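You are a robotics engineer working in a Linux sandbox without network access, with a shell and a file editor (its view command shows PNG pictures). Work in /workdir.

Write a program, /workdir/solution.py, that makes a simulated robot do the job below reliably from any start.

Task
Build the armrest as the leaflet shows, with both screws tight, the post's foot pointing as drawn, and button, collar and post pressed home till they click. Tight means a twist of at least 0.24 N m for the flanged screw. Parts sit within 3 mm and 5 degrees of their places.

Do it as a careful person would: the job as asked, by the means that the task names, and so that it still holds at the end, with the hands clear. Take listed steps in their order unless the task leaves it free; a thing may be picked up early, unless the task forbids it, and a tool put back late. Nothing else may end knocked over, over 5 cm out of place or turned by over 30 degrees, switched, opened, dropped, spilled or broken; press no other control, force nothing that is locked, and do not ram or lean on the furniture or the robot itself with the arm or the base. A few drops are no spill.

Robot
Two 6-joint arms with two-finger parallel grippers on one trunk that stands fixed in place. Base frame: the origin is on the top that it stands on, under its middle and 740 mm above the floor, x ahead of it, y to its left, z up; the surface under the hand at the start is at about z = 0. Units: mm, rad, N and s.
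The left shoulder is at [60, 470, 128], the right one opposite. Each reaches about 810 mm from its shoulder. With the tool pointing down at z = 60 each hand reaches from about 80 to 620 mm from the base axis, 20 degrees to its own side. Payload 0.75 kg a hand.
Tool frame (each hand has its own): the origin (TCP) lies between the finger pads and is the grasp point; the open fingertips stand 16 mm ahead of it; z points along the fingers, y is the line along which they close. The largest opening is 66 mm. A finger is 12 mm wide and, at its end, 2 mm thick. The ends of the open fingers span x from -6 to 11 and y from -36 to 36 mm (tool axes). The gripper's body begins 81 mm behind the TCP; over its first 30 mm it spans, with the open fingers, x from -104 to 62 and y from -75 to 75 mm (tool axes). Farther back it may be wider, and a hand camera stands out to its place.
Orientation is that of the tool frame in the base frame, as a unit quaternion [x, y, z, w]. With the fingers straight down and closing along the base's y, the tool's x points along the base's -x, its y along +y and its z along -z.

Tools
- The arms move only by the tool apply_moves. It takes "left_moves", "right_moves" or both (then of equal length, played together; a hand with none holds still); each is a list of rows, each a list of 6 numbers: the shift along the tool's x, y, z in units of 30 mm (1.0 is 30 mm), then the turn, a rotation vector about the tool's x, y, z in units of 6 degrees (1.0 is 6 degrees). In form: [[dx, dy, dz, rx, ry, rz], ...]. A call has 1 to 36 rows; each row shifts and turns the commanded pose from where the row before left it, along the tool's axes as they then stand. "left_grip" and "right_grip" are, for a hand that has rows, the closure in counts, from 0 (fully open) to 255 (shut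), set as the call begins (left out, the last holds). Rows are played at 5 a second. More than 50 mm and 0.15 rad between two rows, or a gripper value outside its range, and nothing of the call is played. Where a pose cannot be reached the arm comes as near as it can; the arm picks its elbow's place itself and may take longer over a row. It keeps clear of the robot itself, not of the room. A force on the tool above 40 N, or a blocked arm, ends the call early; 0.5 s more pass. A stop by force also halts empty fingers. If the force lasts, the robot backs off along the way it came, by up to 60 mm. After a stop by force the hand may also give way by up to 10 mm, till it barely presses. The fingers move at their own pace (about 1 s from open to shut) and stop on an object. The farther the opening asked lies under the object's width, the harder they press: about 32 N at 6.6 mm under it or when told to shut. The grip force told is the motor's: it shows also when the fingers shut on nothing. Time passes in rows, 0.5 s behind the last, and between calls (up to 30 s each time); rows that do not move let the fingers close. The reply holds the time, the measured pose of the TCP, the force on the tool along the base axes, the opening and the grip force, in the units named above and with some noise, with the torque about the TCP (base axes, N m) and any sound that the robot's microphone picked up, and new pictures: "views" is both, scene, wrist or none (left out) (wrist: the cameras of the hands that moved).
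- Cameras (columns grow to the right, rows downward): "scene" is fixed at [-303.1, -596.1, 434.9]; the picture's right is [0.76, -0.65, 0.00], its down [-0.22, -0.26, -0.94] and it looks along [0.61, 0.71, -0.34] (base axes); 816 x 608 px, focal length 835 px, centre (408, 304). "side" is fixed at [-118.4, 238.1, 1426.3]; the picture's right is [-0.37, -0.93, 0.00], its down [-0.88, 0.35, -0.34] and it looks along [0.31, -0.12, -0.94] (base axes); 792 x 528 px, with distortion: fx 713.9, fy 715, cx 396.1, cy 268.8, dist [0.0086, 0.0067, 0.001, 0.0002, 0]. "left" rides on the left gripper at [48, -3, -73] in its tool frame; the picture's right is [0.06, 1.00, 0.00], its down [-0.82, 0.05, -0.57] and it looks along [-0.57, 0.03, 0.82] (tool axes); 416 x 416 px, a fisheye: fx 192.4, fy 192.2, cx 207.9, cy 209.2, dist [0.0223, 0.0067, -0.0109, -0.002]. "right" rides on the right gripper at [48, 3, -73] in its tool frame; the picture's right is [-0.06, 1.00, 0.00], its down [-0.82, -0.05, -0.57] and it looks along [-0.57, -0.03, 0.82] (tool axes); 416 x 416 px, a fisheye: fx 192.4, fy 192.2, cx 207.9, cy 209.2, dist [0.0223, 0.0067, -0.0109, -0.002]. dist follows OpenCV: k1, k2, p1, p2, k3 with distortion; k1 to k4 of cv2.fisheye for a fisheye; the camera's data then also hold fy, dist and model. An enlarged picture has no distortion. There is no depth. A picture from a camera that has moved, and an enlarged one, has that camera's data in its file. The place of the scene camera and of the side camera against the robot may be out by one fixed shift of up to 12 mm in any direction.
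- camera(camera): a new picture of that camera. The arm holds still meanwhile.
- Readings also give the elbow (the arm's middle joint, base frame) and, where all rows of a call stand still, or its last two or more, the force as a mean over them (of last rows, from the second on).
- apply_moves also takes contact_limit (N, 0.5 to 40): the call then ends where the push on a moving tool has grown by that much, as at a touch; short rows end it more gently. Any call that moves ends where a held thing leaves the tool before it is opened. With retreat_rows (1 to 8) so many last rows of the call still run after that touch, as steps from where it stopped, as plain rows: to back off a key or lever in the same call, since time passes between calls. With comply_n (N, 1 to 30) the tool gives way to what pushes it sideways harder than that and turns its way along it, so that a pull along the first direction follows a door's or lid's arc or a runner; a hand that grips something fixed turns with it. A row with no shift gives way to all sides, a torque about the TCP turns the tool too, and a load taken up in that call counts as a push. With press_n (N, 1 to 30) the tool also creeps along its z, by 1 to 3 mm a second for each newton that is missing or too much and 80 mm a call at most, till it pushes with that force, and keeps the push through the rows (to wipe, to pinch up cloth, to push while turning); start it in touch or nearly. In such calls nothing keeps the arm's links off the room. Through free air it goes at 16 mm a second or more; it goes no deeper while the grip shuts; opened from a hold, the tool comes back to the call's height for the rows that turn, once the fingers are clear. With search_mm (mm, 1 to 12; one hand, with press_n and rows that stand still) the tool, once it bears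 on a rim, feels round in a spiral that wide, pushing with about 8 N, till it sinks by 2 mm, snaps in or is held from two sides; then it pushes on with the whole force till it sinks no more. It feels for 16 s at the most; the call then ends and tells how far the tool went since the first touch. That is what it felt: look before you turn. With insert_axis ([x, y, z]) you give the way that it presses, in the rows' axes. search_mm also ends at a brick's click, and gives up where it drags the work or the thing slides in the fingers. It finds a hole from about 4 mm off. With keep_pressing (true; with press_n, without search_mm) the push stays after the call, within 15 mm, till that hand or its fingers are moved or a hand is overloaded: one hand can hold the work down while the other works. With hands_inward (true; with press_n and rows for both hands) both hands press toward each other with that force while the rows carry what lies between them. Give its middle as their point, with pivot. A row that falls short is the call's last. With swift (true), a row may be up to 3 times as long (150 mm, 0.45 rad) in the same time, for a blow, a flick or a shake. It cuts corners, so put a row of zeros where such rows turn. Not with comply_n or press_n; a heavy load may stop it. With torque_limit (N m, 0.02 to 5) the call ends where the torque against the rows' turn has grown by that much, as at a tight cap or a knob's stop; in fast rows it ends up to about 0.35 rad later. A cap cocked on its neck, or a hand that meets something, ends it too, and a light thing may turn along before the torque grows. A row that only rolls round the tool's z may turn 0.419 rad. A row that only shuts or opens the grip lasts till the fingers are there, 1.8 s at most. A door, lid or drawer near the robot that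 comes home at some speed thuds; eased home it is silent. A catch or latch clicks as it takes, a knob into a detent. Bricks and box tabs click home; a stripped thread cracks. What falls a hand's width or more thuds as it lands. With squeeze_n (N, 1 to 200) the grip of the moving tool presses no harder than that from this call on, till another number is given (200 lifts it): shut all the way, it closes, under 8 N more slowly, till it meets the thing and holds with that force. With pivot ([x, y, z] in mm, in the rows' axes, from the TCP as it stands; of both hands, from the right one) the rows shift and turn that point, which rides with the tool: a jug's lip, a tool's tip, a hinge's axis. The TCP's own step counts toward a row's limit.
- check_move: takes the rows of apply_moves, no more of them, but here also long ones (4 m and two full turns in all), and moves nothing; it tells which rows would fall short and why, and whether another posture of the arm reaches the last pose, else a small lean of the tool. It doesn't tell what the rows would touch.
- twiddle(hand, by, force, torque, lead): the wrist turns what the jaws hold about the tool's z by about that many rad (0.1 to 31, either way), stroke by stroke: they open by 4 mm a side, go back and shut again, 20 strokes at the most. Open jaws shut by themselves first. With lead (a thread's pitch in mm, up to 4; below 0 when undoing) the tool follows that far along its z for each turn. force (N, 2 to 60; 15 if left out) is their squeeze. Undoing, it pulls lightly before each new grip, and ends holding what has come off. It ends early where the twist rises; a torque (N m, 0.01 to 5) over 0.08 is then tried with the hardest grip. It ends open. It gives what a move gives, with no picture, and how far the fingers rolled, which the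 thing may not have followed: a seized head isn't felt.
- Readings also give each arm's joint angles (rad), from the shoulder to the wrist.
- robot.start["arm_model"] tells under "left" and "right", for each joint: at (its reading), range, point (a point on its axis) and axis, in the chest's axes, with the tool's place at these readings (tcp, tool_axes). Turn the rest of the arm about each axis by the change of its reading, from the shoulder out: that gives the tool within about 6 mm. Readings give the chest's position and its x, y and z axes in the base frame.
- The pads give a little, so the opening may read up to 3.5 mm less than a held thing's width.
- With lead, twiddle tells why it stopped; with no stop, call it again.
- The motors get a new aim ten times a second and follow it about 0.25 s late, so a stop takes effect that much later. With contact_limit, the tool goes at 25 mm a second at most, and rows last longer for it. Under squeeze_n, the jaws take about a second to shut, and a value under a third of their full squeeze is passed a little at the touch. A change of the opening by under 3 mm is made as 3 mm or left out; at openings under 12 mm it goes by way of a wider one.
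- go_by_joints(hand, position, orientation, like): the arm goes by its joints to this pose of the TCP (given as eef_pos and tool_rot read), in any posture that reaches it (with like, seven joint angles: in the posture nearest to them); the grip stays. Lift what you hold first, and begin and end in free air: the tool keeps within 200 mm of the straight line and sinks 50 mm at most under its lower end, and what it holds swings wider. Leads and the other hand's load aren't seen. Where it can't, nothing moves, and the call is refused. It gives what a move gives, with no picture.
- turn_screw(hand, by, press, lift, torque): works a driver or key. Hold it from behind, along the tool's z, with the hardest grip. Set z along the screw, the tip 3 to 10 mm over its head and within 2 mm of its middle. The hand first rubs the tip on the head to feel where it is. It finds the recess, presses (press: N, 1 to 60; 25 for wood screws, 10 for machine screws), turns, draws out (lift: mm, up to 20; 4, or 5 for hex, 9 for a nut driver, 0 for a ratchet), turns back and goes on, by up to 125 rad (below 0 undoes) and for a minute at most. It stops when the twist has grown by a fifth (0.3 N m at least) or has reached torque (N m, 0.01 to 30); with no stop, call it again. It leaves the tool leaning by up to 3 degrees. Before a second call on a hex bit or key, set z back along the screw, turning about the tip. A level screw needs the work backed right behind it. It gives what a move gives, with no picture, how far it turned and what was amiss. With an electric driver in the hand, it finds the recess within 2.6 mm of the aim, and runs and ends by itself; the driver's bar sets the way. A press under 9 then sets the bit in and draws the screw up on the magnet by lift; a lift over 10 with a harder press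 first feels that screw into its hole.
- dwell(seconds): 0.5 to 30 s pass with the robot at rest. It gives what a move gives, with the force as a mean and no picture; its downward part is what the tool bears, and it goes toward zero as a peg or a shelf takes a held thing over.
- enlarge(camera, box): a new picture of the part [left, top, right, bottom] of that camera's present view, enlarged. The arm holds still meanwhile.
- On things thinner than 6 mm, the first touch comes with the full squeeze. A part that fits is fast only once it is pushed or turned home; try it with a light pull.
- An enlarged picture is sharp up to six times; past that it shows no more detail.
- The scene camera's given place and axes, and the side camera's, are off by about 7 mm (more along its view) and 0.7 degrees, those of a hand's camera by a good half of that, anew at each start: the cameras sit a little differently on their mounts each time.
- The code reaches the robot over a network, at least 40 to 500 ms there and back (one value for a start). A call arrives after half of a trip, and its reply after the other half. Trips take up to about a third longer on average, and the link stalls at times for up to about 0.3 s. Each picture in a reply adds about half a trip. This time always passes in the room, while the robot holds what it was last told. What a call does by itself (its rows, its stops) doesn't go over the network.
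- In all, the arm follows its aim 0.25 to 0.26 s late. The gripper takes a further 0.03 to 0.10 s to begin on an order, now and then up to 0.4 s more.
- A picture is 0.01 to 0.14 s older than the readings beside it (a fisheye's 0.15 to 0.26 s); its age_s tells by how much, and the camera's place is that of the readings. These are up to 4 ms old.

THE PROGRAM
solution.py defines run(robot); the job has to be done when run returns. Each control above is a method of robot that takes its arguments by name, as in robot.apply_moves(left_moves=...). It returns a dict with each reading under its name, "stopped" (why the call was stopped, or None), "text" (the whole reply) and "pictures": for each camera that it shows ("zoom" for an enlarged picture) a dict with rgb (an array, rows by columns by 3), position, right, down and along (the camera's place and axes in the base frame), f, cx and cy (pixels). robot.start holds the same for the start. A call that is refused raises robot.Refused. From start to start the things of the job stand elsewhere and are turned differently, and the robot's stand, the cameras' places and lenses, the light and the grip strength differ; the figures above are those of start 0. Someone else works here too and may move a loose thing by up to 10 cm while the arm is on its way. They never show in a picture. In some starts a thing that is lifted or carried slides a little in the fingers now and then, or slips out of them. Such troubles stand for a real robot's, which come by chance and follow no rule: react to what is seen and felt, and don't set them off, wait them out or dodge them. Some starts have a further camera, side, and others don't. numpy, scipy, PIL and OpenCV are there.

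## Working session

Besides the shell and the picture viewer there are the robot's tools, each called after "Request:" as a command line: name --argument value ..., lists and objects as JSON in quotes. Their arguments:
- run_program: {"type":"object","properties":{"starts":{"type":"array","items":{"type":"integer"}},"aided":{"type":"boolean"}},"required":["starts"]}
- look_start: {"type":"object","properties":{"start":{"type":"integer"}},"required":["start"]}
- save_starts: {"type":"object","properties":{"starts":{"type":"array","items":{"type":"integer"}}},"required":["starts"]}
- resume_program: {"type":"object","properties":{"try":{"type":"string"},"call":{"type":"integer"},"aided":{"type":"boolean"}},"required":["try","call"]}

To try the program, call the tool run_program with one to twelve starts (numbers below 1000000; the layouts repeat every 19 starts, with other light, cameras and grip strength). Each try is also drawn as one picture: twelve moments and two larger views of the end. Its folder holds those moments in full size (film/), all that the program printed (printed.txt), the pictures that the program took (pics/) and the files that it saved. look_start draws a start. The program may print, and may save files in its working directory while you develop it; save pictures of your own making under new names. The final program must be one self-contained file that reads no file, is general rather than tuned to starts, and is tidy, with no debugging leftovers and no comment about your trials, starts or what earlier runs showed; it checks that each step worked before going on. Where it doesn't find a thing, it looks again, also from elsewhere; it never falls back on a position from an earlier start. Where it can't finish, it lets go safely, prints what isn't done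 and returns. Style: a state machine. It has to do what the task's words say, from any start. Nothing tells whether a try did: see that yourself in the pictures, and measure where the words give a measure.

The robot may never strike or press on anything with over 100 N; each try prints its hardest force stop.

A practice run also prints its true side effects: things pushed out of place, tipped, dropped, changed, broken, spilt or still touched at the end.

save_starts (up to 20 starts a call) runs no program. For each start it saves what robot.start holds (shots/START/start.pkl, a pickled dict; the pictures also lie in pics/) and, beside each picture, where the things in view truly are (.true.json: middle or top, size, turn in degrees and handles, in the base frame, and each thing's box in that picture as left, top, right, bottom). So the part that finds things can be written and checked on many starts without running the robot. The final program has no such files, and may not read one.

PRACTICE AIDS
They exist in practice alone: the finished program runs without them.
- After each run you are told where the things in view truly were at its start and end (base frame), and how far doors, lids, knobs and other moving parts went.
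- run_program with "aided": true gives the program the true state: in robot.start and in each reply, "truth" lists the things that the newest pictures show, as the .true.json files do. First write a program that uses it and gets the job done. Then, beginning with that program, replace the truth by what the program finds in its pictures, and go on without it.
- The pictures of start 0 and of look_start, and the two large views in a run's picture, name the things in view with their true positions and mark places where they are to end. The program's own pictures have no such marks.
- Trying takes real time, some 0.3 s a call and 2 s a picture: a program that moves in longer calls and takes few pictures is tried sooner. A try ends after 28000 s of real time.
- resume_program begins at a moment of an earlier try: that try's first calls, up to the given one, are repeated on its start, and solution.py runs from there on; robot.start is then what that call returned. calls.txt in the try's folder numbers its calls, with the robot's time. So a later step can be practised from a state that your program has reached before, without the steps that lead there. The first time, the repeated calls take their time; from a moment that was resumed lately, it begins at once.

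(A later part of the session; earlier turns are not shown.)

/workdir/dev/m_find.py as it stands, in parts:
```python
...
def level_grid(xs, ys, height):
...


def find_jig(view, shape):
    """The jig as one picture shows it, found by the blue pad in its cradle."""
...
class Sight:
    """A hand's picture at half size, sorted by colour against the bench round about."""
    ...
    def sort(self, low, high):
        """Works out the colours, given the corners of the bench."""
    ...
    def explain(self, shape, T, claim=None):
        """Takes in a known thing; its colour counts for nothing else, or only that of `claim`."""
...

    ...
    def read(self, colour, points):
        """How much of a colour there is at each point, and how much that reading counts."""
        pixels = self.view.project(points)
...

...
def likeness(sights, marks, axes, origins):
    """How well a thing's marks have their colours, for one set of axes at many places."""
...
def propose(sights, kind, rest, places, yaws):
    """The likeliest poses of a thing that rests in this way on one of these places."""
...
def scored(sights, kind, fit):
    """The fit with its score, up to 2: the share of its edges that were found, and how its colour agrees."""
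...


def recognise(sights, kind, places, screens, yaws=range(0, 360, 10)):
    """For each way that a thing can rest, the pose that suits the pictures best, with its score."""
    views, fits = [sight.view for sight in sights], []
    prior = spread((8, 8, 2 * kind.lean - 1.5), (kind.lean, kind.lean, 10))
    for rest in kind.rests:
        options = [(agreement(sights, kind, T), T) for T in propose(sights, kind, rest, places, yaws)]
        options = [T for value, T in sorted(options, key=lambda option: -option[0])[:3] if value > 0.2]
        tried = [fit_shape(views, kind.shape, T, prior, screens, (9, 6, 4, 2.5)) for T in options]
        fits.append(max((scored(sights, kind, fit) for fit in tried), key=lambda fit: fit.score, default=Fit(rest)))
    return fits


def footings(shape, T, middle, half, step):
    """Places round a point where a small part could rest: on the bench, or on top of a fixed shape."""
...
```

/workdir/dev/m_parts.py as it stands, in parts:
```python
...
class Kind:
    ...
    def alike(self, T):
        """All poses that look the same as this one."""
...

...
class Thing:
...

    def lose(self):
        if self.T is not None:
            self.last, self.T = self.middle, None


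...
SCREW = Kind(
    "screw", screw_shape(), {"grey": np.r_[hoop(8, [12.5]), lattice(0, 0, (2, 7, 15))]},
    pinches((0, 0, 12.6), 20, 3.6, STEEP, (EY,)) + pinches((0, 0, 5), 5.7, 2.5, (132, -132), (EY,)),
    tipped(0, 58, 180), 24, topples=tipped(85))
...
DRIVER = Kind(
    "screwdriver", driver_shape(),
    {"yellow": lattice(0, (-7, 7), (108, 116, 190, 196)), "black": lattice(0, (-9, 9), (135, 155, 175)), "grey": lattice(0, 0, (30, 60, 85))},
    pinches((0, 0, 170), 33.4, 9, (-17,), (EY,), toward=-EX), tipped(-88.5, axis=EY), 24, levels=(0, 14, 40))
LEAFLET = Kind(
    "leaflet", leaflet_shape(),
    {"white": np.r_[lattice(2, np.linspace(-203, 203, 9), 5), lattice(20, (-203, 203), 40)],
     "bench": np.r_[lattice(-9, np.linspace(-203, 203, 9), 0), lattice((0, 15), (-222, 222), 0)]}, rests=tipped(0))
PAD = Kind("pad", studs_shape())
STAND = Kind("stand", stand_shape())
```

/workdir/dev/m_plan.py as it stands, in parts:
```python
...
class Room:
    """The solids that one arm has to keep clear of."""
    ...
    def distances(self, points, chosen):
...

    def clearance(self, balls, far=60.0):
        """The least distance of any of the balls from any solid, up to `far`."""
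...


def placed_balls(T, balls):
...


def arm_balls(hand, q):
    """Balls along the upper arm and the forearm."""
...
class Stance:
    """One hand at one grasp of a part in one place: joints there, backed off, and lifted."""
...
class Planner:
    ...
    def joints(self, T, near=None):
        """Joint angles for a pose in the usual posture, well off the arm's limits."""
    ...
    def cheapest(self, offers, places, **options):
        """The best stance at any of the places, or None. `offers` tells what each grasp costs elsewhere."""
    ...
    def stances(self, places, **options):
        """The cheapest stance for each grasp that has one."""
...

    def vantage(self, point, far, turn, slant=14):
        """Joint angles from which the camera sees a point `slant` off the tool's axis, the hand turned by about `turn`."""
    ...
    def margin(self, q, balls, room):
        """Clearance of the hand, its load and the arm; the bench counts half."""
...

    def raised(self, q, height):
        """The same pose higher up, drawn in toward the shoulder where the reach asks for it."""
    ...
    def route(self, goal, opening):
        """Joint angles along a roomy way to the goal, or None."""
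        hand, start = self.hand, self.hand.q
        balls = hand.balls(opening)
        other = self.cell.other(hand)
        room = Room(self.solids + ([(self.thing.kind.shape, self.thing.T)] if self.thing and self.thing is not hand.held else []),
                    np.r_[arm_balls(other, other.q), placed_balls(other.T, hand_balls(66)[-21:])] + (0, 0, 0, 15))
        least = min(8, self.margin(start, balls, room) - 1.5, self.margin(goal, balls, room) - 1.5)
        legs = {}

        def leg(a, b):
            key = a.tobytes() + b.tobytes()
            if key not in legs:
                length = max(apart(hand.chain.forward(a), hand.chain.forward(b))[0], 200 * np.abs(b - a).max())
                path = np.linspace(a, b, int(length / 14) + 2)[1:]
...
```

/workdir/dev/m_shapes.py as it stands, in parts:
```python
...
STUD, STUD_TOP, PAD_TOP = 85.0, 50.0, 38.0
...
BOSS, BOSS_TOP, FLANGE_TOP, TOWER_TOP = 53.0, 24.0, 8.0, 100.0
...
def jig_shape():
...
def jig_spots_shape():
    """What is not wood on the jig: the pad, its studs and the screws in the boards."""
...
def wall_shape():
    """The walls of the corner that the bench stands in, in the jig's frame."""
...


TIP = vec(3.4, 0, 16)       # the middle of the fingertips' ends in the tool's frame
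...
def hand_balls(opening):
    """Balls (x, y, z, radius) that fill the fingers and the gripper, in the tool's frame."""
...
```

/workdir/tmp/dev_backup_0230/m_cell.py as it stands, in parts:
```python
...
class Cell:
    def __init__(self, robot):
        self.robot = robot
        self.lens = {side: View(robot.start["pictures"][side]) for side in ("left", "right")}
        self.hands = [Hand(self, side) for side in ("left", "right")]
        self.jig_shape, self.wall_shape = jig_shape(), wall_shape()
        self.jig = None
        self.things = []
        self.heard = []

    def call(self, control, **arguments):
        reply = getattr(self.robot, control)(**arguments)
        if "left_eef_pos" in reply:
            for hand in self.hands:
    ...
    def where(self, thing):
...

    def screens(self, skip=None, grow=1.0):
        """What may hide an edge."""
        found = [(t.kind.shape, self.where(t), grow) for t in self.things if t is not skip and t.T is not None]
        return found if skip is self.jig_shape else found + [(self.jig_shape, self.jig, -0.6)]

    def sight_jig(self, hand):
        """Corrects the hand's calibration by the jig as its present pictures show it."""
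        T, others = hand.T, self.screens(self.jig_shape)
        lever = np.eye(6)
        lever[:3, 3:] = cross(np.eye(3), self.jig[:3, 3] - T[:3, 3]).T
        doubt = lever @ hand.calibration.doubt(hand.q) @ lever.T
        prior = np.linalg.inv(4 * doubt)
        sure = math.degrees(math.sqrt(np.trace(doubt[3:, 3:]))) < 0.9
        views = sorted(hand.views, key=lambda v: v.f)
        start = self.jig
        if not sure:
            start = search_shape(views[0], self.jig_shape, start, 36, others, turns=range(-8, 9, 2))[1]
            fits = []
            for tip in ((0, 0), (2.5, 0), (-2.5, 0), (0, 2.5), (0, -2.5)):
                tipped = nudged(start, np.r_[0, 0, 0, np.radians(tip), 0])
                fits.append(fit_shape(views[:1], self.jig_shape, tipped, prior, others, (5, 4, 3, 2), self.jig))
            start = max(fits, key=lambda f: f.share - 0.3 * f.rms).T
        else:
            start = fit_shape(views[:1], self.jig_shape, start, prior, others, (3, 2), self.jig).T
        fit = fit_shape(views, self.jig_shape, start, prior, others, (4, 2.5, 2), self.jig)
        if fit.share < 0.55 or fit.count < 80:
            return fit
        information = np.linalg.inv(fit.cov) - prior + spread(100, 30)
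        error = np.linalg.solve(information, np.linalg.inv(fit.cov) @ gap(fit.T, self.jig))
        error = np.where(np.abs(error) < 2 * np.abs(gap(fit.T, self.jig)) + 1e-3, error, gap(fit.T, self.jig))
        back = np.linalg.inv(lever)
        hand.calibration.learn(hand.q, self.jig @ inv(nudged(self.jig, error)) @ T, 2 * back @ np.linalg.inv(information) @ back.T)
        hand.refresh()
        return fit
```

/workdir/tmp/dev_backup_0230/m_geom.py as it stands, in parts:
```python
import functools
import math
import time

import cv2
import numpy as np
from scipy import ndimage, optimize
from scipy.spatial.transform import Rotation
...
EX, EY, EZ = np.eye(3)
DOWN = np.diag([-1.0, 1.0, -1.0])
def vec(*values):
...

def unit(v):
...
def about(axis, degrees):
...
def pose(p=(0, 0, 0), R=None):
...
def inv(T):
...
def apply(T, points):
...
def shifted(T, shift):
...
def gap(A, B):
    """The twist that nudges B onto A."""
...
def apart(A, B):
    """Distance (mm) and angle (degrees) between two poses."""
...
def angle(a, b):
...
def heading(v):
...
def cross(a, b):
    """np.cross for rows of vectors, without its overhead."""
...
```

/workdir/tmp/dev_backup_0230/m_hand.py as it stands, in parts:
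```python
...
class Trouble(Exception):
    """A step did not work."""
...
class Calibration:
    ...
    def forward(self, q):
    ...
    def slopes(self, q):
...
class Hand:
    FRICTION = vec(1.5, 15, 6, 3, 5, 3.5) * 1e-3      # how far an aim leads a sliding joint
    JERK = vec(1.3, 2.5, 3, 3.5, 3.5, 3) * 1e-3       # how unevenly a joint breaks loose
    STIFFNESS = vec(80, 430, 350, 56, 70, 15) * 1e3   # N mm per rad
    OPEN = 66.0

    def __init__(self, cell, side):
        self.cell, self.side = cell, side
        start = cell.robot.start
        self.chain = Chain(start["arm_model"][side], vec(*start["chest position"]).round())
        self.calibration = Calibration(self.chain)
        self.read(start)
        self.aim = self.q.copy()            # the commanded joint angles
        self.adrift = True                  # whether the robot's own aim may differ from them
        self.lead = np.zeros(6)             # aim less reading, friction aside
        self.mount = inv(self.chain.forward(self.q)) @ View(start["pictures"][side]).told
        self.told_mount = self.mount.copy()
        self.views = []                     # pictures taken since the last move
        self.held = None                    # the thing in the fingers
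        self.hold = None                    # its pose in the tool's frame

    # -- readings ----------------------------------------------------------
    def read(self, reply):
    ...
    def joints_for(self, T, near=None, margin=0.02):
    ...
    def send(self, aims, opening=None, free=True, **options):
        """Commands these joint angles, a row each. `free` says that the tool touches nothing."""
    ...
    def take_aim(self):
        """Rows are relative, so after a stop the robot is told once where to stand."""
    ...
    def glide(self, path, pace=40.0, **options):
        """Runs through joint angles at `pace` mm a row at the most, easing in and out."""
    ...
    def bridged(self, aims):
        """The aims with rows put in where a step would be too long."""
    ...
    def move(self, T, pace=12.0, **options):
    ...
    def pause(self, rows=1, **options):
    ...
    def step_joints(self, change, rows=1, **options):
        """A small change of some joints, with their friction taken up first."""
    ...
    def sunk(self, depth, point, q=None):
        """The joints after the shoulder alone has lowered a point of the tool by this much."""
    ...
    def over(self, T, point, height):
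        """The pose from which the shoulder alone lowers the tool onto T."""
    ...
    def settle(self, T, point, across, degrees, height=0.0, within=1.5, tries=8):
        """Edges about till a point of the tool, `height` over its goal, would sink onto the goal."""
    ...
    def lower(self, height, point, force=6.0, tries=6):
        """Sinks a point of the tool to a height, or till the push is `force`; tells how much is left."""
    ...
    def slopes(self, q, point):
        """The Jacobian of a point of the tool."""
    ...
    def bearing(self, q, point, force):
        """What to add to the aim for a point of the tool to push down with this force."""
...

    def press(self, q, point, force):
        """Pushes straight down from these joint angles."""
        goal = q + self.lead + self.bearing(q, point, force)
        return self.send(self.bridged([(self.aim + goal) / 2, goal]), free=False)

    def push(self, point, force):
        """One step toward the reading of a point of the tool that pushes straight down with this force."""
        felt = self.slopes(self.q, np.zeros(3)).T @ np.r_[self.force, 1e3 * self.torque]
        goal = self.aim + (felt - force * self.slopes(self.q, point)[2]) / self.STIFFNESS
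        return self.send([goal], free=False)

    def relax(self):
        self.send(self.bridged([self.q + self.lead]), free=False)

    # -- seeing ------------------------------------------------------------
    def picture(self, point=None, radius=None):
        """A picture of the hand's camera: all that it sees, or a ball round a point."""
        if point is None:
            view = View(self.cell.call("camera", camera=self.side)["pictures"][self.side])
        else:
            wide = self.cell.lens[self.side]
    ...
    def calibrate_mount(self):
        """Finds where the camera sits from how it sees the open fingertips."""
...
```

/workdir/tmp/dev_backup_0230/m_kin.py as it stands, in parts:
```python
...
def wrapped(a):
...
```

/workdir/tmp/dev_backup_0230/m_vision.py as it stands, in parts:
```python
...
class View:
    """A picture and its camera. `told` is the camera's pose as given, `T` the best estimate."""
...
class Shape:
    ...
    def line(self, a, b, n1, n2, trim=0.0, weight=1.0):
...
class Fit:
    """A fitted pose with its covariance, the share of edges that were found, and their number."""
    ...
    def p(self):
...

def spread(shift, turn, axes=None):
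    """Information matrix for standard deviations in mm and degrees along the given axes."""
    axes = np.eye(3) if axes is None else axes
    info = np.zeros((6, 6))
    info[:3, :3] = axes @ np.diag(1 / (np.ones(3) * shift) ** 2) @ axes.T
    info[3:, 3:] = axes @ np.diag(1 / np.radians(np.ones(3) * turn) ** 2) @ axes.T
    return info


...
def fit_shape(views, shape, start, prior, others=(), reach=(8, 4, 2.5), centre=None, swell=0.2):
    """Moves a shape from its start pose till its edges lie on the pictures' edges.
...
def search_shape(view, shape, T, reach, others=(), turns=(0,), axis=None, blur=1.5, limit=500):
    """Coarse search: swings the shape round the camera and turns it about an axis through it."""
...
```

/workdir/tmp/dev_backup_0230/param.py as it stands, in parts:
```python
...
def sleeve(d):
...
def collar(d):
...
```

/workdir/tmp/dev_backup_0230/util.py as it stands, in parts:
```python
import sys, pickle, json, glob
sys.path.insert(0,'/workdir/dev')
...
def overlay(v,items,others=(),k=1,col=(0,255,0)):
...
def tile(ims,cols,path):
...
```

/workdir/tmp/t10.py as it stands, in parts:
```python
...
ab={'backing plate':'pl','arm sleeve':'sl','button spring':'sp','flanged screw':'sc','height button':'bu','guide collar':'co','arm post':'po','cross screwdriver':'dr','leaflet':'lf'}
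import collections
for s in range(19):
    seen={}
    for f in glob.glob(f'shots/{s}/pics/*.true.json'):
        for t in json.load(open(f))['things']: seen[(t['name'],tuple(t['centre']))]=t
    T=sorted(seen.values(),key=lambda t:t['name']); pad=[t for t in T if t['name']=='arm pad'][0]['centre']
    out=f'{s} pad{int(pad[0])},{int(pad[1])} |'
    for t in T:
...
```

```bash
cd /workdir; python - <<'EOF'
def sub(path, old, new, count=1):
    s=open(path).read()
    assert old in s, (path, old)
    open(path,'w').write(s.replace(old,new,count))
sub('dev/m_vision.py','''def spread(shift, turn, axes=None):
    """Information matrix for standard deviations in mm and degrees along the given axes."""
    axes = np.eye(3) if axes is None else axes
    info = np.zeros((6, 6))
    info[:3, :3] = axes @ np.diag(1 / (np.ones(3) * shift) ** 2) @ axes.T
    info[3:, 3:] = axes @ np.diag(1 / np.radians(np.ones(3) * turn) ** 2) @ axes.T
    return info
''','''def carried(offset):
    """Maps a body's twist at its origin to its twist at a point this far from there."""
    lever = np.eye(6)
    lever[:3, 3:] = cross(np.eye(3), np.asarray(offset, float)).T
    return lever


def spread(shift, turn, axes=np.eye(3), offset=(0, 0, 0)):
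    """Information matrix for standard deviations in mm and degrees along the given axes, at a point of a body."""
    info = np.zeros((6, 6))
    info[:3, :3] = axes @ np.diag(1 / (np.ones(3) * shift) ** 2) @ axes.T
    info[3:, 3:] = axes @ np.diag(1 / np.radians(np.ones(3) * turn) ** 2) @ axes.T
    return carried(offset).T @ info @ carried(offset)
''')
sub('dev/m_cell.py','''        lever = np.eye(6)
        lever[:3, 3:] = cross(np.eye(3), self.jig[:3, 3] - T[:3, 3]).T
''','''        lever = carried(self.jig[:3, 3] - T[:3, 3])
''')
sub('dev/m_cell.py','''        self.jig_shape, self.wall_shape = jig_shape(), wall_shape()
        self.jig = None
        self.things = []
        self.heard = []

    def call(self, control, **arguments):
        reply = getattr(self.robot, control)(**arguments)
''','''        self.jig_shape, self.jig_spots, self.wall_shape = jig_shape(), jig_spots_shape(), wall_shape()
        self.jig = None
        self.pad, self.leaflet = Thing(PAD, fixed=True), Thing(LEAFLET, fixed=True)
        self.plate, self.driver, self.sleeve, self.post = Thing(PLATE), Thing(DRIVER), Thing(SLEEVE), Thing(POST)
        self.screws = [Thing(SCREW), Thing(SCREW)]
        self.spring, self.button, self.collar = Thing(SPRING), Thing(BUTTON), Thing(COLLAR)
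        self.things = [Thing(STAND, np.eye(4), fixed=True), self.pad, self.leaflet, self.plate, self.driver, self.sleeve,
                       self.post, *self.screws, self.spring, self.button, self.collar]
        self.heard = []

    def call(self, control, **arguments):
        try:
            reply = getattr(self.robot, control)(**arguments)
        except self.robot.Refused as refusal:
            raise Trouble(f"{control} was refused: {refusal}") from refusal
''')
sub('dev/m_cell.py','''    def screens(self, skip=None, grow=1.0):
        """What may hide an edge."""
        found = [(t.kind.shape, self.where(t), grow) for t in self.things if t is not skip and t.T is not None]
''','''    def screens(self, skip=None):
        """What may hide an edge."""
        found = [(t.kind.shape, self.where(t), 1.0) for t in self.things if t is not skip and t.T is not None]
''')
sub('dev/m_hand.py','''        self.hold = None                    # its pose in the tool's frame
''','''        self.hold = None                    # its pose in the tool's frame
        self.source = None                  # the stance in which it was taken
''')
s=open('dev/m_hand.py').read()
a=s.index('    def press(self, q, point, force):'); b=s.index('    def relax(self):')
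s=s[:a]+'''    def push(self, point, force):
        """One step toward the reading of a point of the tool that pushes straight down with this force."""
        felt = self.slopes(self.q, np.zeros(3)).T @ np.r_[self.force, 1e3 * self.torque]
        goal = self.aim + 0.55 * (felt - force * self.slopes(self.q, point)[2]) / self.STIFFNESS
        return self.send([goal], free=False)

    def rub(self, point, radius):
        """Circles a point of the tool that bears on something, so that it can slip into a mouth."""
        used = vec(1, 0, 0.6, 1, 1, 0)
        inverse = used[:, None] * np.linalg.pinv(self.slopes(self.q, point)[:3] * used, rcond=0.05)
        changes = [inverse @ (radius * math.cos(a), radius * math.sin(a), 0) for a in np.arange(10) * math.pi / 4]
        aims = [self.aim + change + np.clip(3 * change, -self.FRICTION, self.FRICTION) for change in changes]
        self.send(aims + [self.aim], free=False)

'''+s[b:]
s=s.replace('''    STIFFNESS = vec(80, 430, 350, 56, 70, 15) * 1e3   # N mm per rad''','''    STIFFNESS = vec(100, 340, 380, 65, 90, 15) * 1e3  # N mm per rad''')
open('dev/m_hand.py','w').write(s)
EOF
cat > dev/m_move.py <<'EOF'
from m_find import *


# ---------------------------------------------------------------------------
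# Going places and looking
# ---------------------------------------------------------------------------
class Mover(Cell):
    PARKED = {"left": pose((340, 380, 250), about(EZ, -20) @ DOWN), "right": pose((300, -430, 250), about(EZ, 20) @ DOWN)}

    def park(self, hand):
        if apart(hand.T, self.PARKED[hand.side])[0] > 40:
            self.drive(hand, hand.joints_for(self.PARKED[hand.side], Planner.POSTURE))

    def drive(self, hand, goal, opening=None):
        path = Planner(self, hand).route(goal, max(hand.opening, opening or 0))
        if path is None:
            raise Trouble(f"no free way for the {hand.side} hand")
        hand.take_aim()
        hand.glide(path, 28 if hand.held else 42, opening=opening)

    def travel(self, hand, goal, opening=None):
        self.park(self.other(hand))
        self.drive(hand, goal, opening)

    def retreat(self, hand):
        """Lifts the hand, and what it holds, out of whatever it stands in."""
        planner = Planner(self, hand)
        for _ in range(7):
            if planner.margin(hand.q, hand.balls(hand.opening), planner.room) > 9:
                return
            path = None if hand.held else hand.line(hand.T @ pose(-25 * EZ))
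            path = path or hand.line(shifted(hand.T, 25 * EZ)) or [planner.raised(hand.q, 25)]
            if path[0] is None:
                return
            hand.glide(path, 7, free=False)

    def look(self, hand, *spots):
        """A wide picture and close ones of (point, radius); the jig in them corrects the hand."""
        hand.pause()
        hand.picture()
        for point, radius in spots:
            hand.picture(point, radius)
        return self.sight_jig(hand)

    def glance(self, point, far, turn, slant=14, hands=None):
        """Looks at a point with the nearest hand that can; tells which one did."""
        for hand in hands or sorted(self.hands, key=lambda hand: np.linalg.norm(point - hand.chain.shoulder)):
            q = Planner(self, hand).vantage(point, far, turn if hand.side == "right" else -turn, slant)
            if q is not None:
                self.travel(hand, q, Hand.OPEN)
                self.look(hand, (point, 45) if far < 220 else (apply(self.jig, (-20, 0, 10)), 170))
                return hand
        return None

    def sight(self, view, skip=None):
        """The picture sorted by colour, with all known things in it accounted for."""
        sight = Sight(view)
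        sight.explain(self.jig_shape, self.jig, self.jig_spots)
        for thing in self.things:
            if thing.T is not None and thing is not skip:
                sight.explain(thing.kind.shape, self.where(thing))
        sight.sort((50, -500), self.jig[:2, 3] + (140 if self.leaflet.T is None else 330, 560))
        return sight

    def match(self, hand, thing, start, prior, reach=25, turns=(0,), count=None):
        """Fits a thing to the hand's closest pictures, from a pose that may be a little off."""
        shape, others = thing.kind.shape, self.screens(thing)
        views = sorted(hand.views, key=lambda view: view.f)[-(count or 1 + (thing.kind.radius > 40)):]
        starts = [start, search_shape(views[-1], shape, start, reach, others, turns, EZ, blur=2.5)[1]]
        fits = [fit_shape(views, shape, T, prior, others, (10, 6, 3, 2), start) for T in starts]
        return max(fits, key=lambda fit: fit.share - 0.2 * fit.rms)

    def refit(self, hand, thing, slack=1.5):
        """Measures a part of the armrest in the hand's present pictures."""
        fit = self.match(hand, thing, thing.T, spread((slack, slack, 0.1), (0.05, 0.05, slack / 3)), 12)
        self.note("refit", hand, thing, fit)
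        if fit.share > 0.45 and fit.count > 12:
            thing.T = fit.T
        return fit
EOF
cat > dev/m_stock.py <<'EOF'
from m_move import *


# ---------------------------------------------------------------------------
# Taking stock: finding the jig, the leaflet and every loose thing
# ---------------------------------------------------------------------------
class Finder(Mover):
    # Rounds of points to look at from afar, in the jig's frame, each with the hand's turn.
    OUTLOOKS = ([(-170, -130, 15), (130, -140, 70), (-170, 130, 15), (130, 140, 70)],
                [(0, -330, 40), (150, -20, 40), (-200, -260, -30), (-190, 0, 60), (0, 330, 40)])

    def find_fixtures(self, pictures):
        """Lays the jig's frame by the given pictures, then ties both hands to it. Returns their wide views."""
        fits = {name: find_jig(View(picture), self.jig_shape) for name, picture in pictures.items()}
        fits = {name: fit for name, fit in fits.items() if fit.share > 0.5}
        if self.jig is None:
            if not fits:
                raise Trouble("the pad is not to be seen")
            yaw = np.average([heading(fit.T[:3, 0]) for fit in fits.values()], weights=[1 if name in self.lens else 20 for name in fits])
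            self.jig = pose(np.mean([fit.p for fit in fits.values()], 0) * (1, 1, 0), about(EZ, yaw))
            self.pad.T = self.jig.copy()
        for hand in self.hands:
            hand.pause(opening=Hand.OPEN)
            hand.calibrate_mount()
            self.look(hand, (apply(self.jig, (-20, 0, 10)), 170))
        views = [hand.views[0] for hand in self.hands]
        self.find_leaflet(views)
        return views

    def find_leaflet(self, views):
        """The leaflet's stand is the one tall thing near the work."""
        self.leaflet.T = None
        sights = [self.sight(view) for view in views]
        places = level_grid(self.jig[0, 3] + np.arange(90, 280, 5), np.arange(-520, 100, 5), 0).reshape(-1, 3)
        for T in propose(sights, LEAFLET, LEAFLET.rests[0], places, range(-20, 21, 2))[:1]:
            fit = fit_shape(views, LEAFLET.shape, T, spread((8, 8, 0.5), (0.3, 0.3, 3)), self.screens(), (8, 5, 3))
            self.note("leaflet", None, fit.p, fit.share, likeness(sights, LEAFLET.marks, fit.T[:3, :3], fit.p[None])[0])
            if likeness(sights, LEAFLET.marks, fit.T[:3, :3], fit.p[None])[0] > 0.5:
                self.leaflet.T = fit.T
                return
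        raise Trouble("the leaflet is not to be seen")

    def missing(self):
        return [thing for thing in self.things if thing.T is None]

    def search(self, views=()):
        """Looks for all missing things: first where they last were, then all over the bench."""
        views, tried = list(views), []
        rounds = [[(thing.last * (1, 1, 0), turn) for thing in self.missing() if thing.last is not None for turn in (10, 80)]]
        rounds += [[(apply(self.jig, (x, y, 0)), turn) for x, y, turn in outlooks] for outlooks in self.OUTLOOKS]
        for outlooks in rounds:
            if outlooks and self.missing():
                for point, turn in outlooks:
                    hand = self.glance(point, 290, turn)
                    views += hand.views[:1] if hand else []
                for thing in self.missing():
                    if thing.kind.levels and views:
                        self.spot_large(thing, views)
                self.spot_small(views, tried)

    def spot_large(self, thing, views):
        sights, best = [self.sight(view) for view in views], Fit(np.eye(4))
        for k, level in enumerate(thing.kind.levels):
            if best.score < (1.6 if k == 1 else 1.3):
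                places = level_grid(np.arange(60, 720, 6), np.arange(-500, 560, 6), level).reshape(-1, 3)
                best = max(recognise(sights, thing.kind, places, self.screens()) + [best], key=lambda fit: fit.score)
        self.note("large", None, thing, best)
        if best.score > 1.1:
            thing.T = best.T

    def spot_small(self, views, tried):
        """Goes to the patches that most views agree on and sees what they are."""
        for _ in range(9):
            if all(thing.kind.levels for thing in self.missing()):
                return
            patches = [(*middle, min(1, area / 120), k) for k, view in enumerate(views)
                       for middle, area in self.sight(view).patches()
                       if area < 6000 and all(np.linalg.norm(middle - spot) > 24 for spot in tried)]
            if not patches:
                return
            points, weights, owners = np.split(np.array(patches), (3, 4), 1)
            near = (np.linalg.norm(points[:, None] - points, axis=2) < 20) * weights.T
            support = sum((near * (owners.T == k)).max(1) for k in range(len(views)))
            if support.max() < 0.6:
                return
            tried.append(np.average(points, 0, near[support.argmax()]))
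            self.examine(tried[-1], views, min(support.max(), 4))

    def examine(self, spot, views, support):
        """Tells from close by, and if need be from several sides, which small part lies at a spot, and how."""
        loose = [thing for thing in self.things if not thing.fixed and not thing.kind.levels]
        places = footings(self.jig_shape, self.jig, spot, 34, 2)
        for thing in (self.plate, self.sleeve):
            if thing.fixed:
                tops = footings(thing.kind.shape, thing.T, spot, 34, 2)
                places = np.r_[places, tops[tops[:, 2] > 0]]
        sights, options, ranked = [], [], []
        for turn in (70, -10, 130):
            hand = self.glance(spot, 190, turn, 28)
            if hand is None:
                continue
            views.append(hand.views[0])
            sights.append(self.sight(hand.views[-1]))
            for kind in dict.fromkeys(thing.kind for thing in loose):
                fits = recognise(sights[-1:], kind, places, self.screens(), range(0, 360, 15))
                options += [(kind, rest, fit.T) for rest, fit in enumerate(fits) if fit.score > 0.45]
            ranked = sorted(((self.weigh(sights, kind, T) + 0.15 * (rest == 0), kind.name, rest, k)
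                             for k, (kind, rest, T) in enumerate(options)), reverse=True)
            self.note("examine", hand, spot, support, [(name, rest, round(score, 2)) for score, name, rest, _ in ranked[:4]], [(options[k][0], options[k][2]) for *_, k in ranked[:1]])
            if not ranked or ranked[0][0] < 0.6:
                return
            rival = next((option[0] for option in ranked if option[1:3] != ranked[0][1:3]), 0)
            if ranked[0][0] > 1.9 - 0.5 * len(sights) and ranked[0][0] - rival > 0.35 / len(sights) ** 2:
                break
        if ranked and ranked[0][0] + 0.15 * support > 1.3:
            kind, _, T = options[ranked[0][3]]
            thing = min((thing for thing in loose if thing.kind is kind),
                        key=lambda thing: -1 if thing.T is None else np.linalg.norm(thing.middle - spot))
            if thing.T is None or ranked[0][0] > 1.6:
                thing.T = T

    def weigh(self, sights, kind, T):
        """The mean score of a pose over pictures that may each be a little off."""
        prior = spread((2.5, 2.5, 1), (kind.lean, kind.lean, 4))
        fits = [fit_shape([sight.view], kind.shape, T, prior, self.screens(), (9, 6, 4, 2.5)) for sight in sights]
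        return np.mean([scored([sight], kind, fit).score for sight, fit in zip(sights, fits)])

    def find_studs(self):
        """Measures just where the pad's studs stand."""
        hand = self.glance(apply(self.pad.T, (0, 0, STUD_TOP)), 210, 20)
        if hand is None:
            raise Trouble("no hand can look at the pad")
        for y in (STUD, -STUD):
            hand.picture(apply(self.pad.T, (0, y, 45)), 18)
        if self.refit(hand, self.pad, 2.5).share < 0.45:
            raise Trouble("the pad's studs are not to be seen")
EOF
cat > dev/m_skill.py <<'EOF'
from m_stock import *


# ---------------------------------------------------------------------------
# Handling: taking a part, turning it over if need be, putting it down
# ---------------------------------------------------------------------------
class Handler(Finder):
    SNUG = (4, 2.5)         # how far each finger opens where a part is let go

    def inspect(self, hand, thing):
        """Measures a loose thing from where the hand stands; tells whether it is still there."""
        kind = thing.kind
        self.look(hand, (thing.middle, kind.radius + 16))
        prior = spread((8, 8, 1 + kind.lean), (kind.lean, kind.lean, 8), offset=thing.middle - thing.T[:3, 3])
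        fit = self.match(hand, thing, thing.T, prior, 70, (0,) if kind.round else (-6, -3, 0, 3, 6))
        fit = scored([self.sight(hand.views[-1], thing)], kind, fit)
        self.note("inspect", hand, thing, fit)
        if fit.score > 0.75:
            thing.T = fit.T
        else:
            thing.lose()
        return thing.T is not None

    def measure_hold(self, hand):
        """Measures how the part sits in the fingers, from the present pictures; it may have slid or swung."""
        T, thing = hand.T, hand.held
        place, pinch = T @ hand.hold, apply(T @ hand.hold, hand.source.grasp.point)
        fit = self.match(hand, thing, place, spread((2, 0.8, 2), (2, 5, 2), T[:3, :3], pinch - place[:3, 3]))
        if fit.share < 0.6:
            prior = spread((4, 0.8, 4), (3, 10, 3), T[:3, :3], pinch - place[:3, 3])
            for swing, drop in itertools.product((0, 7, -7, 16, -16, 30, -30), (0, 5)):
                start = pose(pinch - drop * EZ, about(T[:3, 1], swing)) @ pose(-pinch) @ place
                other = self.match(hand, thing, start, prior, 45)
                fit = other if other.share > fit.share + 0.08 and other.count > 0.7 * fit.count else fit
        self.note("hold", hand, thing, fit)
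        if fit.share > 0.35:
            hand.hold = inv(T) @ fit.T
        return fit.share > 0.35

    def tool_for(self, hand, place):
        """The tool's pose that puts the held part at a place."""
        return hand.held.kind.nearest(place, hand.T @ hand.hold) @ inv(hand.hold)

    # -- taking --------------------------------------------------------------
    def fetch(self, thing, offers):
        """Takes a thing with one of the grasps that `offers` lists, with their costs, for each hand."""
        for _ in range(7):
            if thing.T is None:
                self.search()
            if thing.T is None:
                self.move_aside(self.post, f"the {thing.kind.name} is nowhere to be seen")
                continue
            take = self.best_take(thing, thing.T, offers)
            if take is None:
                self.rearrange(thing, offers)
            elif self.pick(thing, take):
                return take.hand
        raise Trouble(f"the {thing.kind.name} could not be taken")

    def best_take(self, thing, place, offers):
        takes = [Planner(self, hand, thing).cheapest(costs, thing.kind.alike(place)) for hand, costs in offers.items()]
        return min((take for take in takes if take), key=lambda take: take.cost, default=None)

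    def pick(self, thing, stance):
        """Tells whether the thing is in the hand; if not, where it lies has been measured anew."""
        hand, grasp = stance.hand, stance.grasp
        self.note("pick", hand, thing.kind.name, grasp.width, angle(stance.T[:3, 2], -EZ), stance.cost, stance.opening)
        self.travel(hand, stance.backed, stance.opening)
        if not self.inspect(hand, thing):
            return False
        place = thing.kind.nearest(thing.T, stance.place)
        T = place @ grasp.tool
        far, turn = apart(T, stance.T)
        if far > 12 or turn > 12 or (max(far, turn) > 3 and not Planner(self, hand, thing).stance(grasp, place)):
            return False
        hand.move(T @ pose(-16 * EZ))
        hand.settle(T @ pose(-16 * EZ), TIP, 1.8, 2, within=4)
        hand.move(T, 6)
        hand.settle(T, TIP, 1.0, 1.5, within=1.0)
        hold = inv(hand.T) @ place
        self.note("at grasp", hand, gap(hand.T @ pose(TIP), T @ pose(TIP))[:3], hand.force)
        hand.pause(opening=0, squeeze_n=200)
        hand.pause()
        self.note("closed", hand, hand.opening, hand.squeeze, grasp.width)
        if abs(hand.opening - grasp.width + 1.5) > 4:
            hand.pause(opening=stance.opening)
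            hand.move(hand.T @ pose(-Stance.BACK * EZ), 8)
            thing.lose()
            return False
        stance.place, stance.T = place, T
        hand.held, hand.hold, hand.source = thing, shifted(hold, -apply(hold, grasp.point)[1] * EY), stance
        hand.move(shifted(hand.T, 28 * EZ), 8)
        if not self.still_holds(hand):
            raise Trouble(f"the {thing.kind.name} slipped out of the fingers")
        return True

    def still_holds(self, hand):
        """Whether the fingers still have their part; if not, it counts as lost."""
        if hand.held and hand.opening < 2:
            hand.held.T = self.where(hand.held)
            hand.held.lose()
            hand.held = None
        return hand.held is not None

    # -- putting down ----------------------------------------------------------
    def release(self, hand, opening):
        hand.held.T = self.where(hand.held)
        hand.pause(opening=opening)
        hand.held = None
        hand.move(hand.T @ pose(-Stance.BACK * EZ), 10)

    def put(self, stance):
        """Sets the held thing down gently in this stance."""
        hand, thing = stance.hand, stance.hand.held
        self.travel(hand, stance.lifted)
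        self.look(hand, (apply(self.where(thing), thing.kind.middle), thing.kind.radius + 14))
        self.measure_hold(hand)
        T = self.tool_for(hand, stance.place)
        if max(apart(T, stance.T)) > 20 or hand.line(hand.over(T, TIP, 8)) is None:
            T = stance.T
        hand.move(hand.over(T, TIP, 8), 6)
        hand.lower(apply(T, TIP)[2], TIP, 5)
        self.note("put", hand, thing.kind.name, apply(hand.T, TIP) - apply(T, TIP), hand.force)
        self.release(hand, stance.opening)

    def free_spots(self, thing):
        """Roomy spots on the bench, the handiest first."""
        room = Planner(self, self.hands[0], thing).room
        grid = level_grid(np.arange(140, 500, 15), np.arange(-420, 421, 15), 0).reshape(-1, 3)
        free = room.distances(grid + 10 * EZ, slice(None)).min(0)
        reach = np.min([np.linalg.norm(grid - hand.chain.shoulder, axis=1) for hand in self.hands], 0)
        worth = np.minimum(free, thing.kind.radius + 45) - 0.06 * np.linalg.norm(grid - thing.middle, axis=1)
        worth[(free < 0.4 * thing.kind.radius + 22) | (reach < 260) | (reach > 540)] = -np.inf
        for _ in range(10):
            if np.isfinite(worth.max()):
                spot = grid[worth.argmax()]
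                worth[np.linalg.norm(grid - spot, axis=1) < 70] = -np.inf
                yield spot

    def placings(self, thing, spot):
        """The poses in which a thing can be let go on a spot, each with the pose that it then rests in."""
        kind, room = thing.kind, Planner(self, self.hands[0], thing).room
        for start in kind.rests + kind.topples:
            rest = max(kind.rests, key=lambda rest: np.sum(rest[:3, :3] * start[:3, :3]))
            for yaw in [0] if kind.round and abs(start[2, 2]) > 0.99 else range(0, 360, 30):
                spin = pose(spot, about(EZ, yaw))
                if room.clearance(np.c_[apply(spin @ start, kind.points), np.zeros(len(kind.points))], 20) > 12:
                    yield spin @ start, spin @ rest

    def plan_shift(self, thing, offers=None):
        """Stances that take a thing to a free spot; with `offers`, so that one of those grasps then suits it."""
        planners = [Planner(self, hand, thing) for hand in self.hands]
        takes = {planner: planner.stances(thing.kind.alike(thing.T)) for planner in planners}
        for spot in self.free_spots(thing) if any(takes.values()) else ():
            plans = []
            for place, rest in self.placings(thing, spot):
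                puts = [(planner.cheapest({grasp: take.cost for grasp, take in found.items()}, thing.kind.alike(place), plays=self.SNUG), found)
                        for planner, found in takes.items()]
                for put, found in puts:
                    onward = put and (self.best_take(thing, rest, offers) if offers else put)
                    if onward:
                        plans.append((put.cost + onward.cost, found[put.grasp], put))
            if plans:
                return min(plans, key=lambda plan: plan[0])[1:]
        return None

    def shift(self, thing, plan):
        """Carries out such a plan. Things that lay close may have been propped, so they are looked for anew."""
        take, put = plan
        if self.pick(thing, take):
            near = Room([(thing.kind.shape, take.place)])
            self.put(put)
            for other in self.things:
                if not other.fixed and other.T is not None and (other is thing or near.clearance(other.balls()) < 4):
                    other.lose()
            self.search()

    def move_aside(self, thing, reason):
        plan = None if thing is None or thing.fixed or thing.T is None else self.plan_shift(thing)
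        if plan is None:
            raise Trouble(reason)
        self.shift(thing, plan)

    def rearrange(self, thing, offers):
        """Lays a thing so that it can be taken as needed, or clears away the part that is in the way."""
        plan = self.plan_shift(thing, offers)
        if plan:
            return self.shift(thing, plan)
        others = [t for t in self.things if t not in (thing, self.driver) and not t.fixed and t.T is not None]
        gaps = {other: Room([(other.kind.shape, other.T)]).clearance(thing.balls(), 90) for other in others}
        nearest = min((other for other in others if gaps[other] < 80), key=gaps.get, default=None)
        return self.move_aside(nearest, f"no hand can take the {thing.kind.name} as it lies")

    def put_back(self, hand):
        """Sets the held thing down where it was taken, or on a free spot if that was on the armrest."""
        thing, stance = hand.held, hand.source
        if thing is not self.driver and apply(stance.place, thing.kind.points)[:, 2].min() > 30:
            planner = Planner(self, hand, thing)
            puts = (planner.cheapest({stance.grasp: 0}, [T for place, _ in self.placings(thing, spot) for T in thing.kind.alike(place)],
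                                     plays=self.SNUG) for spot in self.free_spots(thing))
            stance = next((put for put in puts if put), stance)
        self.put(stance)
EOF
cat > dev/m_work.py <<'EOF'
from m_skill import *


# ---------------------------------------------------------------------------
# Fitting: setting a part into its place and pressing it home
# ---------------------------------------------------------------------------
class Seat:
    """Where a part goes, in the frame of the thing that takes it.

    Its underside meets that thing at height `mouth`, with `play` mm and `twist` degrees to spare, and
    is let go `short` of its place. `spots` (x, radius) are what to look at in lining it up."""

    def __init__(self, base, T, mouth, play, spots, twist=1.5, short=0.0, snaps=False):
        self.base, self.local, self.mouth, self.play, self.spots = base, T, mouth, play, spots
        self.twist, self.short, self.snaps = twist, short, snaps
        self.depth = mouth - T[2, 3]

    @property
    def T(self):
        return self.base.T @ self.local

    def at(self, height):
        """The part's pose with its underside at this height over the mouth."""
        return self.T @ pose((self.depth + height) * EZ)


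class Fitter(Handler):
    ENTRY = 6.0         # how far a part is lowered into a mouth to see whether it goes in

    def leaves(self, thing, seat):
        """For each hand and grasp, the stance in which it leaves the thing in its seat."""
        places = thing.kind.alike(seat.at(seat.short - seat.depth))
        return {hand: Planner(self, hand, thing).stances(places, lift=seat.depth - seat.short + 28, plays=self.SNUG)
                for hand in self.hands}

    @staticmethod
    def offers(leaves):
        return {hand: {grasp: 1.5 * stance.cost for grasp, stance in found.items()} for hand, found in leaves.items()}

    def mount(self, thing, seat):
        """Fetches a part, sets it into its seat and sees that it is there."""
        leaves = self.leaves(thing, seat)
        hand = self.fetch(thing, self.offers(leaves))
        leave = leaves[hand][hand.source.grasp]
        self.note("leave", hand, angle(leave.T[:3, 2], -EZ), leave.cost, leave.opening)
        self.travel(hand, leave.lifted)
        self.heard.clear()
        self.enter(hand, seat)
        self.slide(hand, seat)
        if seat.snaps:
            self.press_home(hand)
        self.release(hand, leave.opening)
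        self.confirm(hand, thing, seat)

    def study(self, hand, seat, wide=False):
        """Sees the held part and its seat in the same pictures."""
        if not self.still_holds(hand):
            raise Trouble("the part slipped out of the fingers")
        above = (self.where(hand.held)[2, 3] - seat.at(0)[2, 3]) / 2
        spots = [(apply(seat.at(above + min(hand.held.kind.middle[2], 10)), (x, 0, 0)), radius + above) for x, radius in seat.spots]
        if wide:
            self.look(hand, (seat.at(0)[:3, 3], 120), *spots)
        else:
            hand.pause()
            for spot in spots:
                hand.picture(*spot)
        self.refit(hand, seat.base)
        if not self.measure_hold(hand):
            raise Trouble(f"the {hand.held.kind.name} does not sit in the fingers as it should")
        T = self.tool_for(hand, seat.at(seat.short - seat.depth))
        if Planner(self, hand).room.clearance(placed_balls(T, hand_balls(round(hand.opening)))) < -2:
            raise Trouble(f"the {hand.held.kind.name} has shifted too far in the fingers")
        return self.tool_for(hand, seat.at(0)), hand.hold[:3, 3]

    def enter(self, hand, seat):
        """Lines the held part up and lowers it into the mouth of its seat."""
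        T, point = self.study(hand, seat, wide=True)
        hand.move(hand.over(T, point, 6), 6)
        hand.settle(T, point, 2, 2, height=6, within=3, tries=3)
        T, point = self.study(hand, seat)
        for attempt in range(7):
            aside = about(EZ, 120 * attempt) @ EX * (attempt > 2)
            hand.settle(shifted(T, aside), point, seat.play, (1.2, 1.2, seat.twist), height=5, within=2.5)
            goal = seat.at(-self.ENTRY)[2, 3]
            left = hand.lower(goal, point)
            self.note("lowered", hand, left, hand.force, apply(hand.T, point) - seat.at(0)[:3, 3])
            if left > self.ENTRY / 2:
                hand.rub(point, 1.5)
                left = hand.lower(goal, point)
                self.note("rubbed", hand, left, hand.force, apply(hand.T, point) - seat.at(0)[:3, 3])
            if left <= self.ENTRY / 2:
                return
            self.study(hand, seat)
            self.feel_depth(hand, seat.at(-0.4)[2, 3])
            T, point = self.tool_for(hand, seat.at(0)), hand.hold[:3, 3]
            hand.relax()
            hand.step_joints(hand.sunk(-4, point) - hand.q, free=False)
        raise Trouble(f"the {hand.held.kind.name} does not go in")

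    def feel_depth(self, hand, height):
        """A touch tells how far along the camera's line of sight the held part is."""
        place = hand.T @ hand.hold
        sight = unit(place[:3, 3] - (hand.T @ hand.mount)[:3, 3])
        hand.hold = inv(hand.T) @ shifted(place, sight * np.clip(height - place[2, 3], -3, 3) / min(sight[2], -0.5))

    def slide(self, hand, seat):
        """Takes the held part straight down till it is at its seat or meets resistance."""
        start = hand.T
        left = (start @ hand.hold)[2, 3] - seat.T[2, 3] - seat.short
        for travel in np.linspace(0, left, math.ceil(max(left - 1, 0) / 14) + 1)[1:]:
            hand.move(shifted(start, -travel * EZ), 4, free=False)
            self.note("slid", hand, (hand.T @ hand.hold)[2, 3] - seat.T[2, 3], hand.force)
            if hand.force[2] > 12:
                break

    def press_home(self, hand):
        """Pushes the held part down, harder and harder, till it clicks."""
        point = hand.hold[:3, 3]
        for force in (10, 14, 18, 22, 25, 28, 30, 32, 33, 33, 33, 34, 34):
            if not self.clicked():
                hand.push(point, force)
                self.note("pushed", hand, force, apply(hand.T, point), hand.force, hand.opening)
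        hand.relax()
        if not self.clicked():
            raise Trouble(f"the {hand.held.kind.name} did not click home")

    def clicked(self):
        return any(word in sound for sound in self.heard for word in ("snap", "click"))

    def confirm(self, hand, thing, seat):
        """Sees, with the fingers off it, that a part is down in its seat."""
        kind = thing.kind
        thing.T = kind.nearest(seat.T, thing.T)
        self.look(hand, (thing.middle, kind.radius + 14))
        goal, prior = thing.T, spread((1.5, 1.5, 3), (2.5, 2.5, 1.5))
        fits = [self.match(hand, thing, shifted(goal, height * EZ), prior) for height in (0, 5, 11)]
        fit = max(fits, key=lambda fit: fit.share - 0.01 * abs(fit.p[2] - goal[2, 3]))
        self.note("confirm", hand, thing, fit)
        thing.T = fit.T
        if fit.share < 0.4 and not seat.snaps:
            thing.lose()
            raise Trouble(f"the {kind.name} is not in its place")
        if not seat.snaps and (fit.p[2] - goal[2, 3] > 3 or angle(fit.T[:3, 2], goal[:3, 2]) > 8):
            raise Trouble(f"the {kind.name} is not down in its place")
        thing.T, thing.fixed = goal, True
        self.refit(hand, thing)
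EOF
cat > dev/m_screw.py <<'EOF'
from m_work import *


# ---------------------------------------------------------------------------
# The screws: run down with the fingers, tightened with the screwdriver
# ---------------------------------------------------------------------------
class Screwer(Fitter):
    LOOSE, SEATED = 44.4, 38.4      # heights of a screw's tip on the thread's start and when it is home
    NOSE = vec(0, 0, TIP[2])        # where the axis of the wrist's roll passes between the fingertips
    STROKE = 0.85                   # how far the wrist rolls to either side; the tower allows no more
    SQUEEZE = 24                    # with this grip the handle slips at about 0.5 N m, and spares the thread
    TIGHT = 0.5                     # the wrist's reading, friction included, that shows that twist

    def run_down(self, screw):
        """Turns a screw by its head, stroke by stroke, till it sinks no more."""
        side = np.sign(apply(inv(self.pad.T), screw.middle)[1])
        hand = self.hands[int(side < 0)]
        axes = self.pad.T[:3, :3] @ about(EZ, -90 * side) @ DOWN

        def grasp():
            return pose(apply(screw.T, (0, 0, 13)) + TIP[2] * EZ, axes)

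        above = Planner(self, hand).joints(shifted(grasp(), 22 * EZ))
        if above is None:
            raise Trouble("the screw is out of reach")
        self.travel(hand, above, 32)
        self.look(hand, (screw.middle, 120), (screw.middle, 22))
        heights, start = [], screw.T[2, 3]
        for _ in range(6):
            self.refit(hand, screw, 2.0)
            hand.move(hand.over(grasp(), self.NOSE, 5), 6, opening=18)
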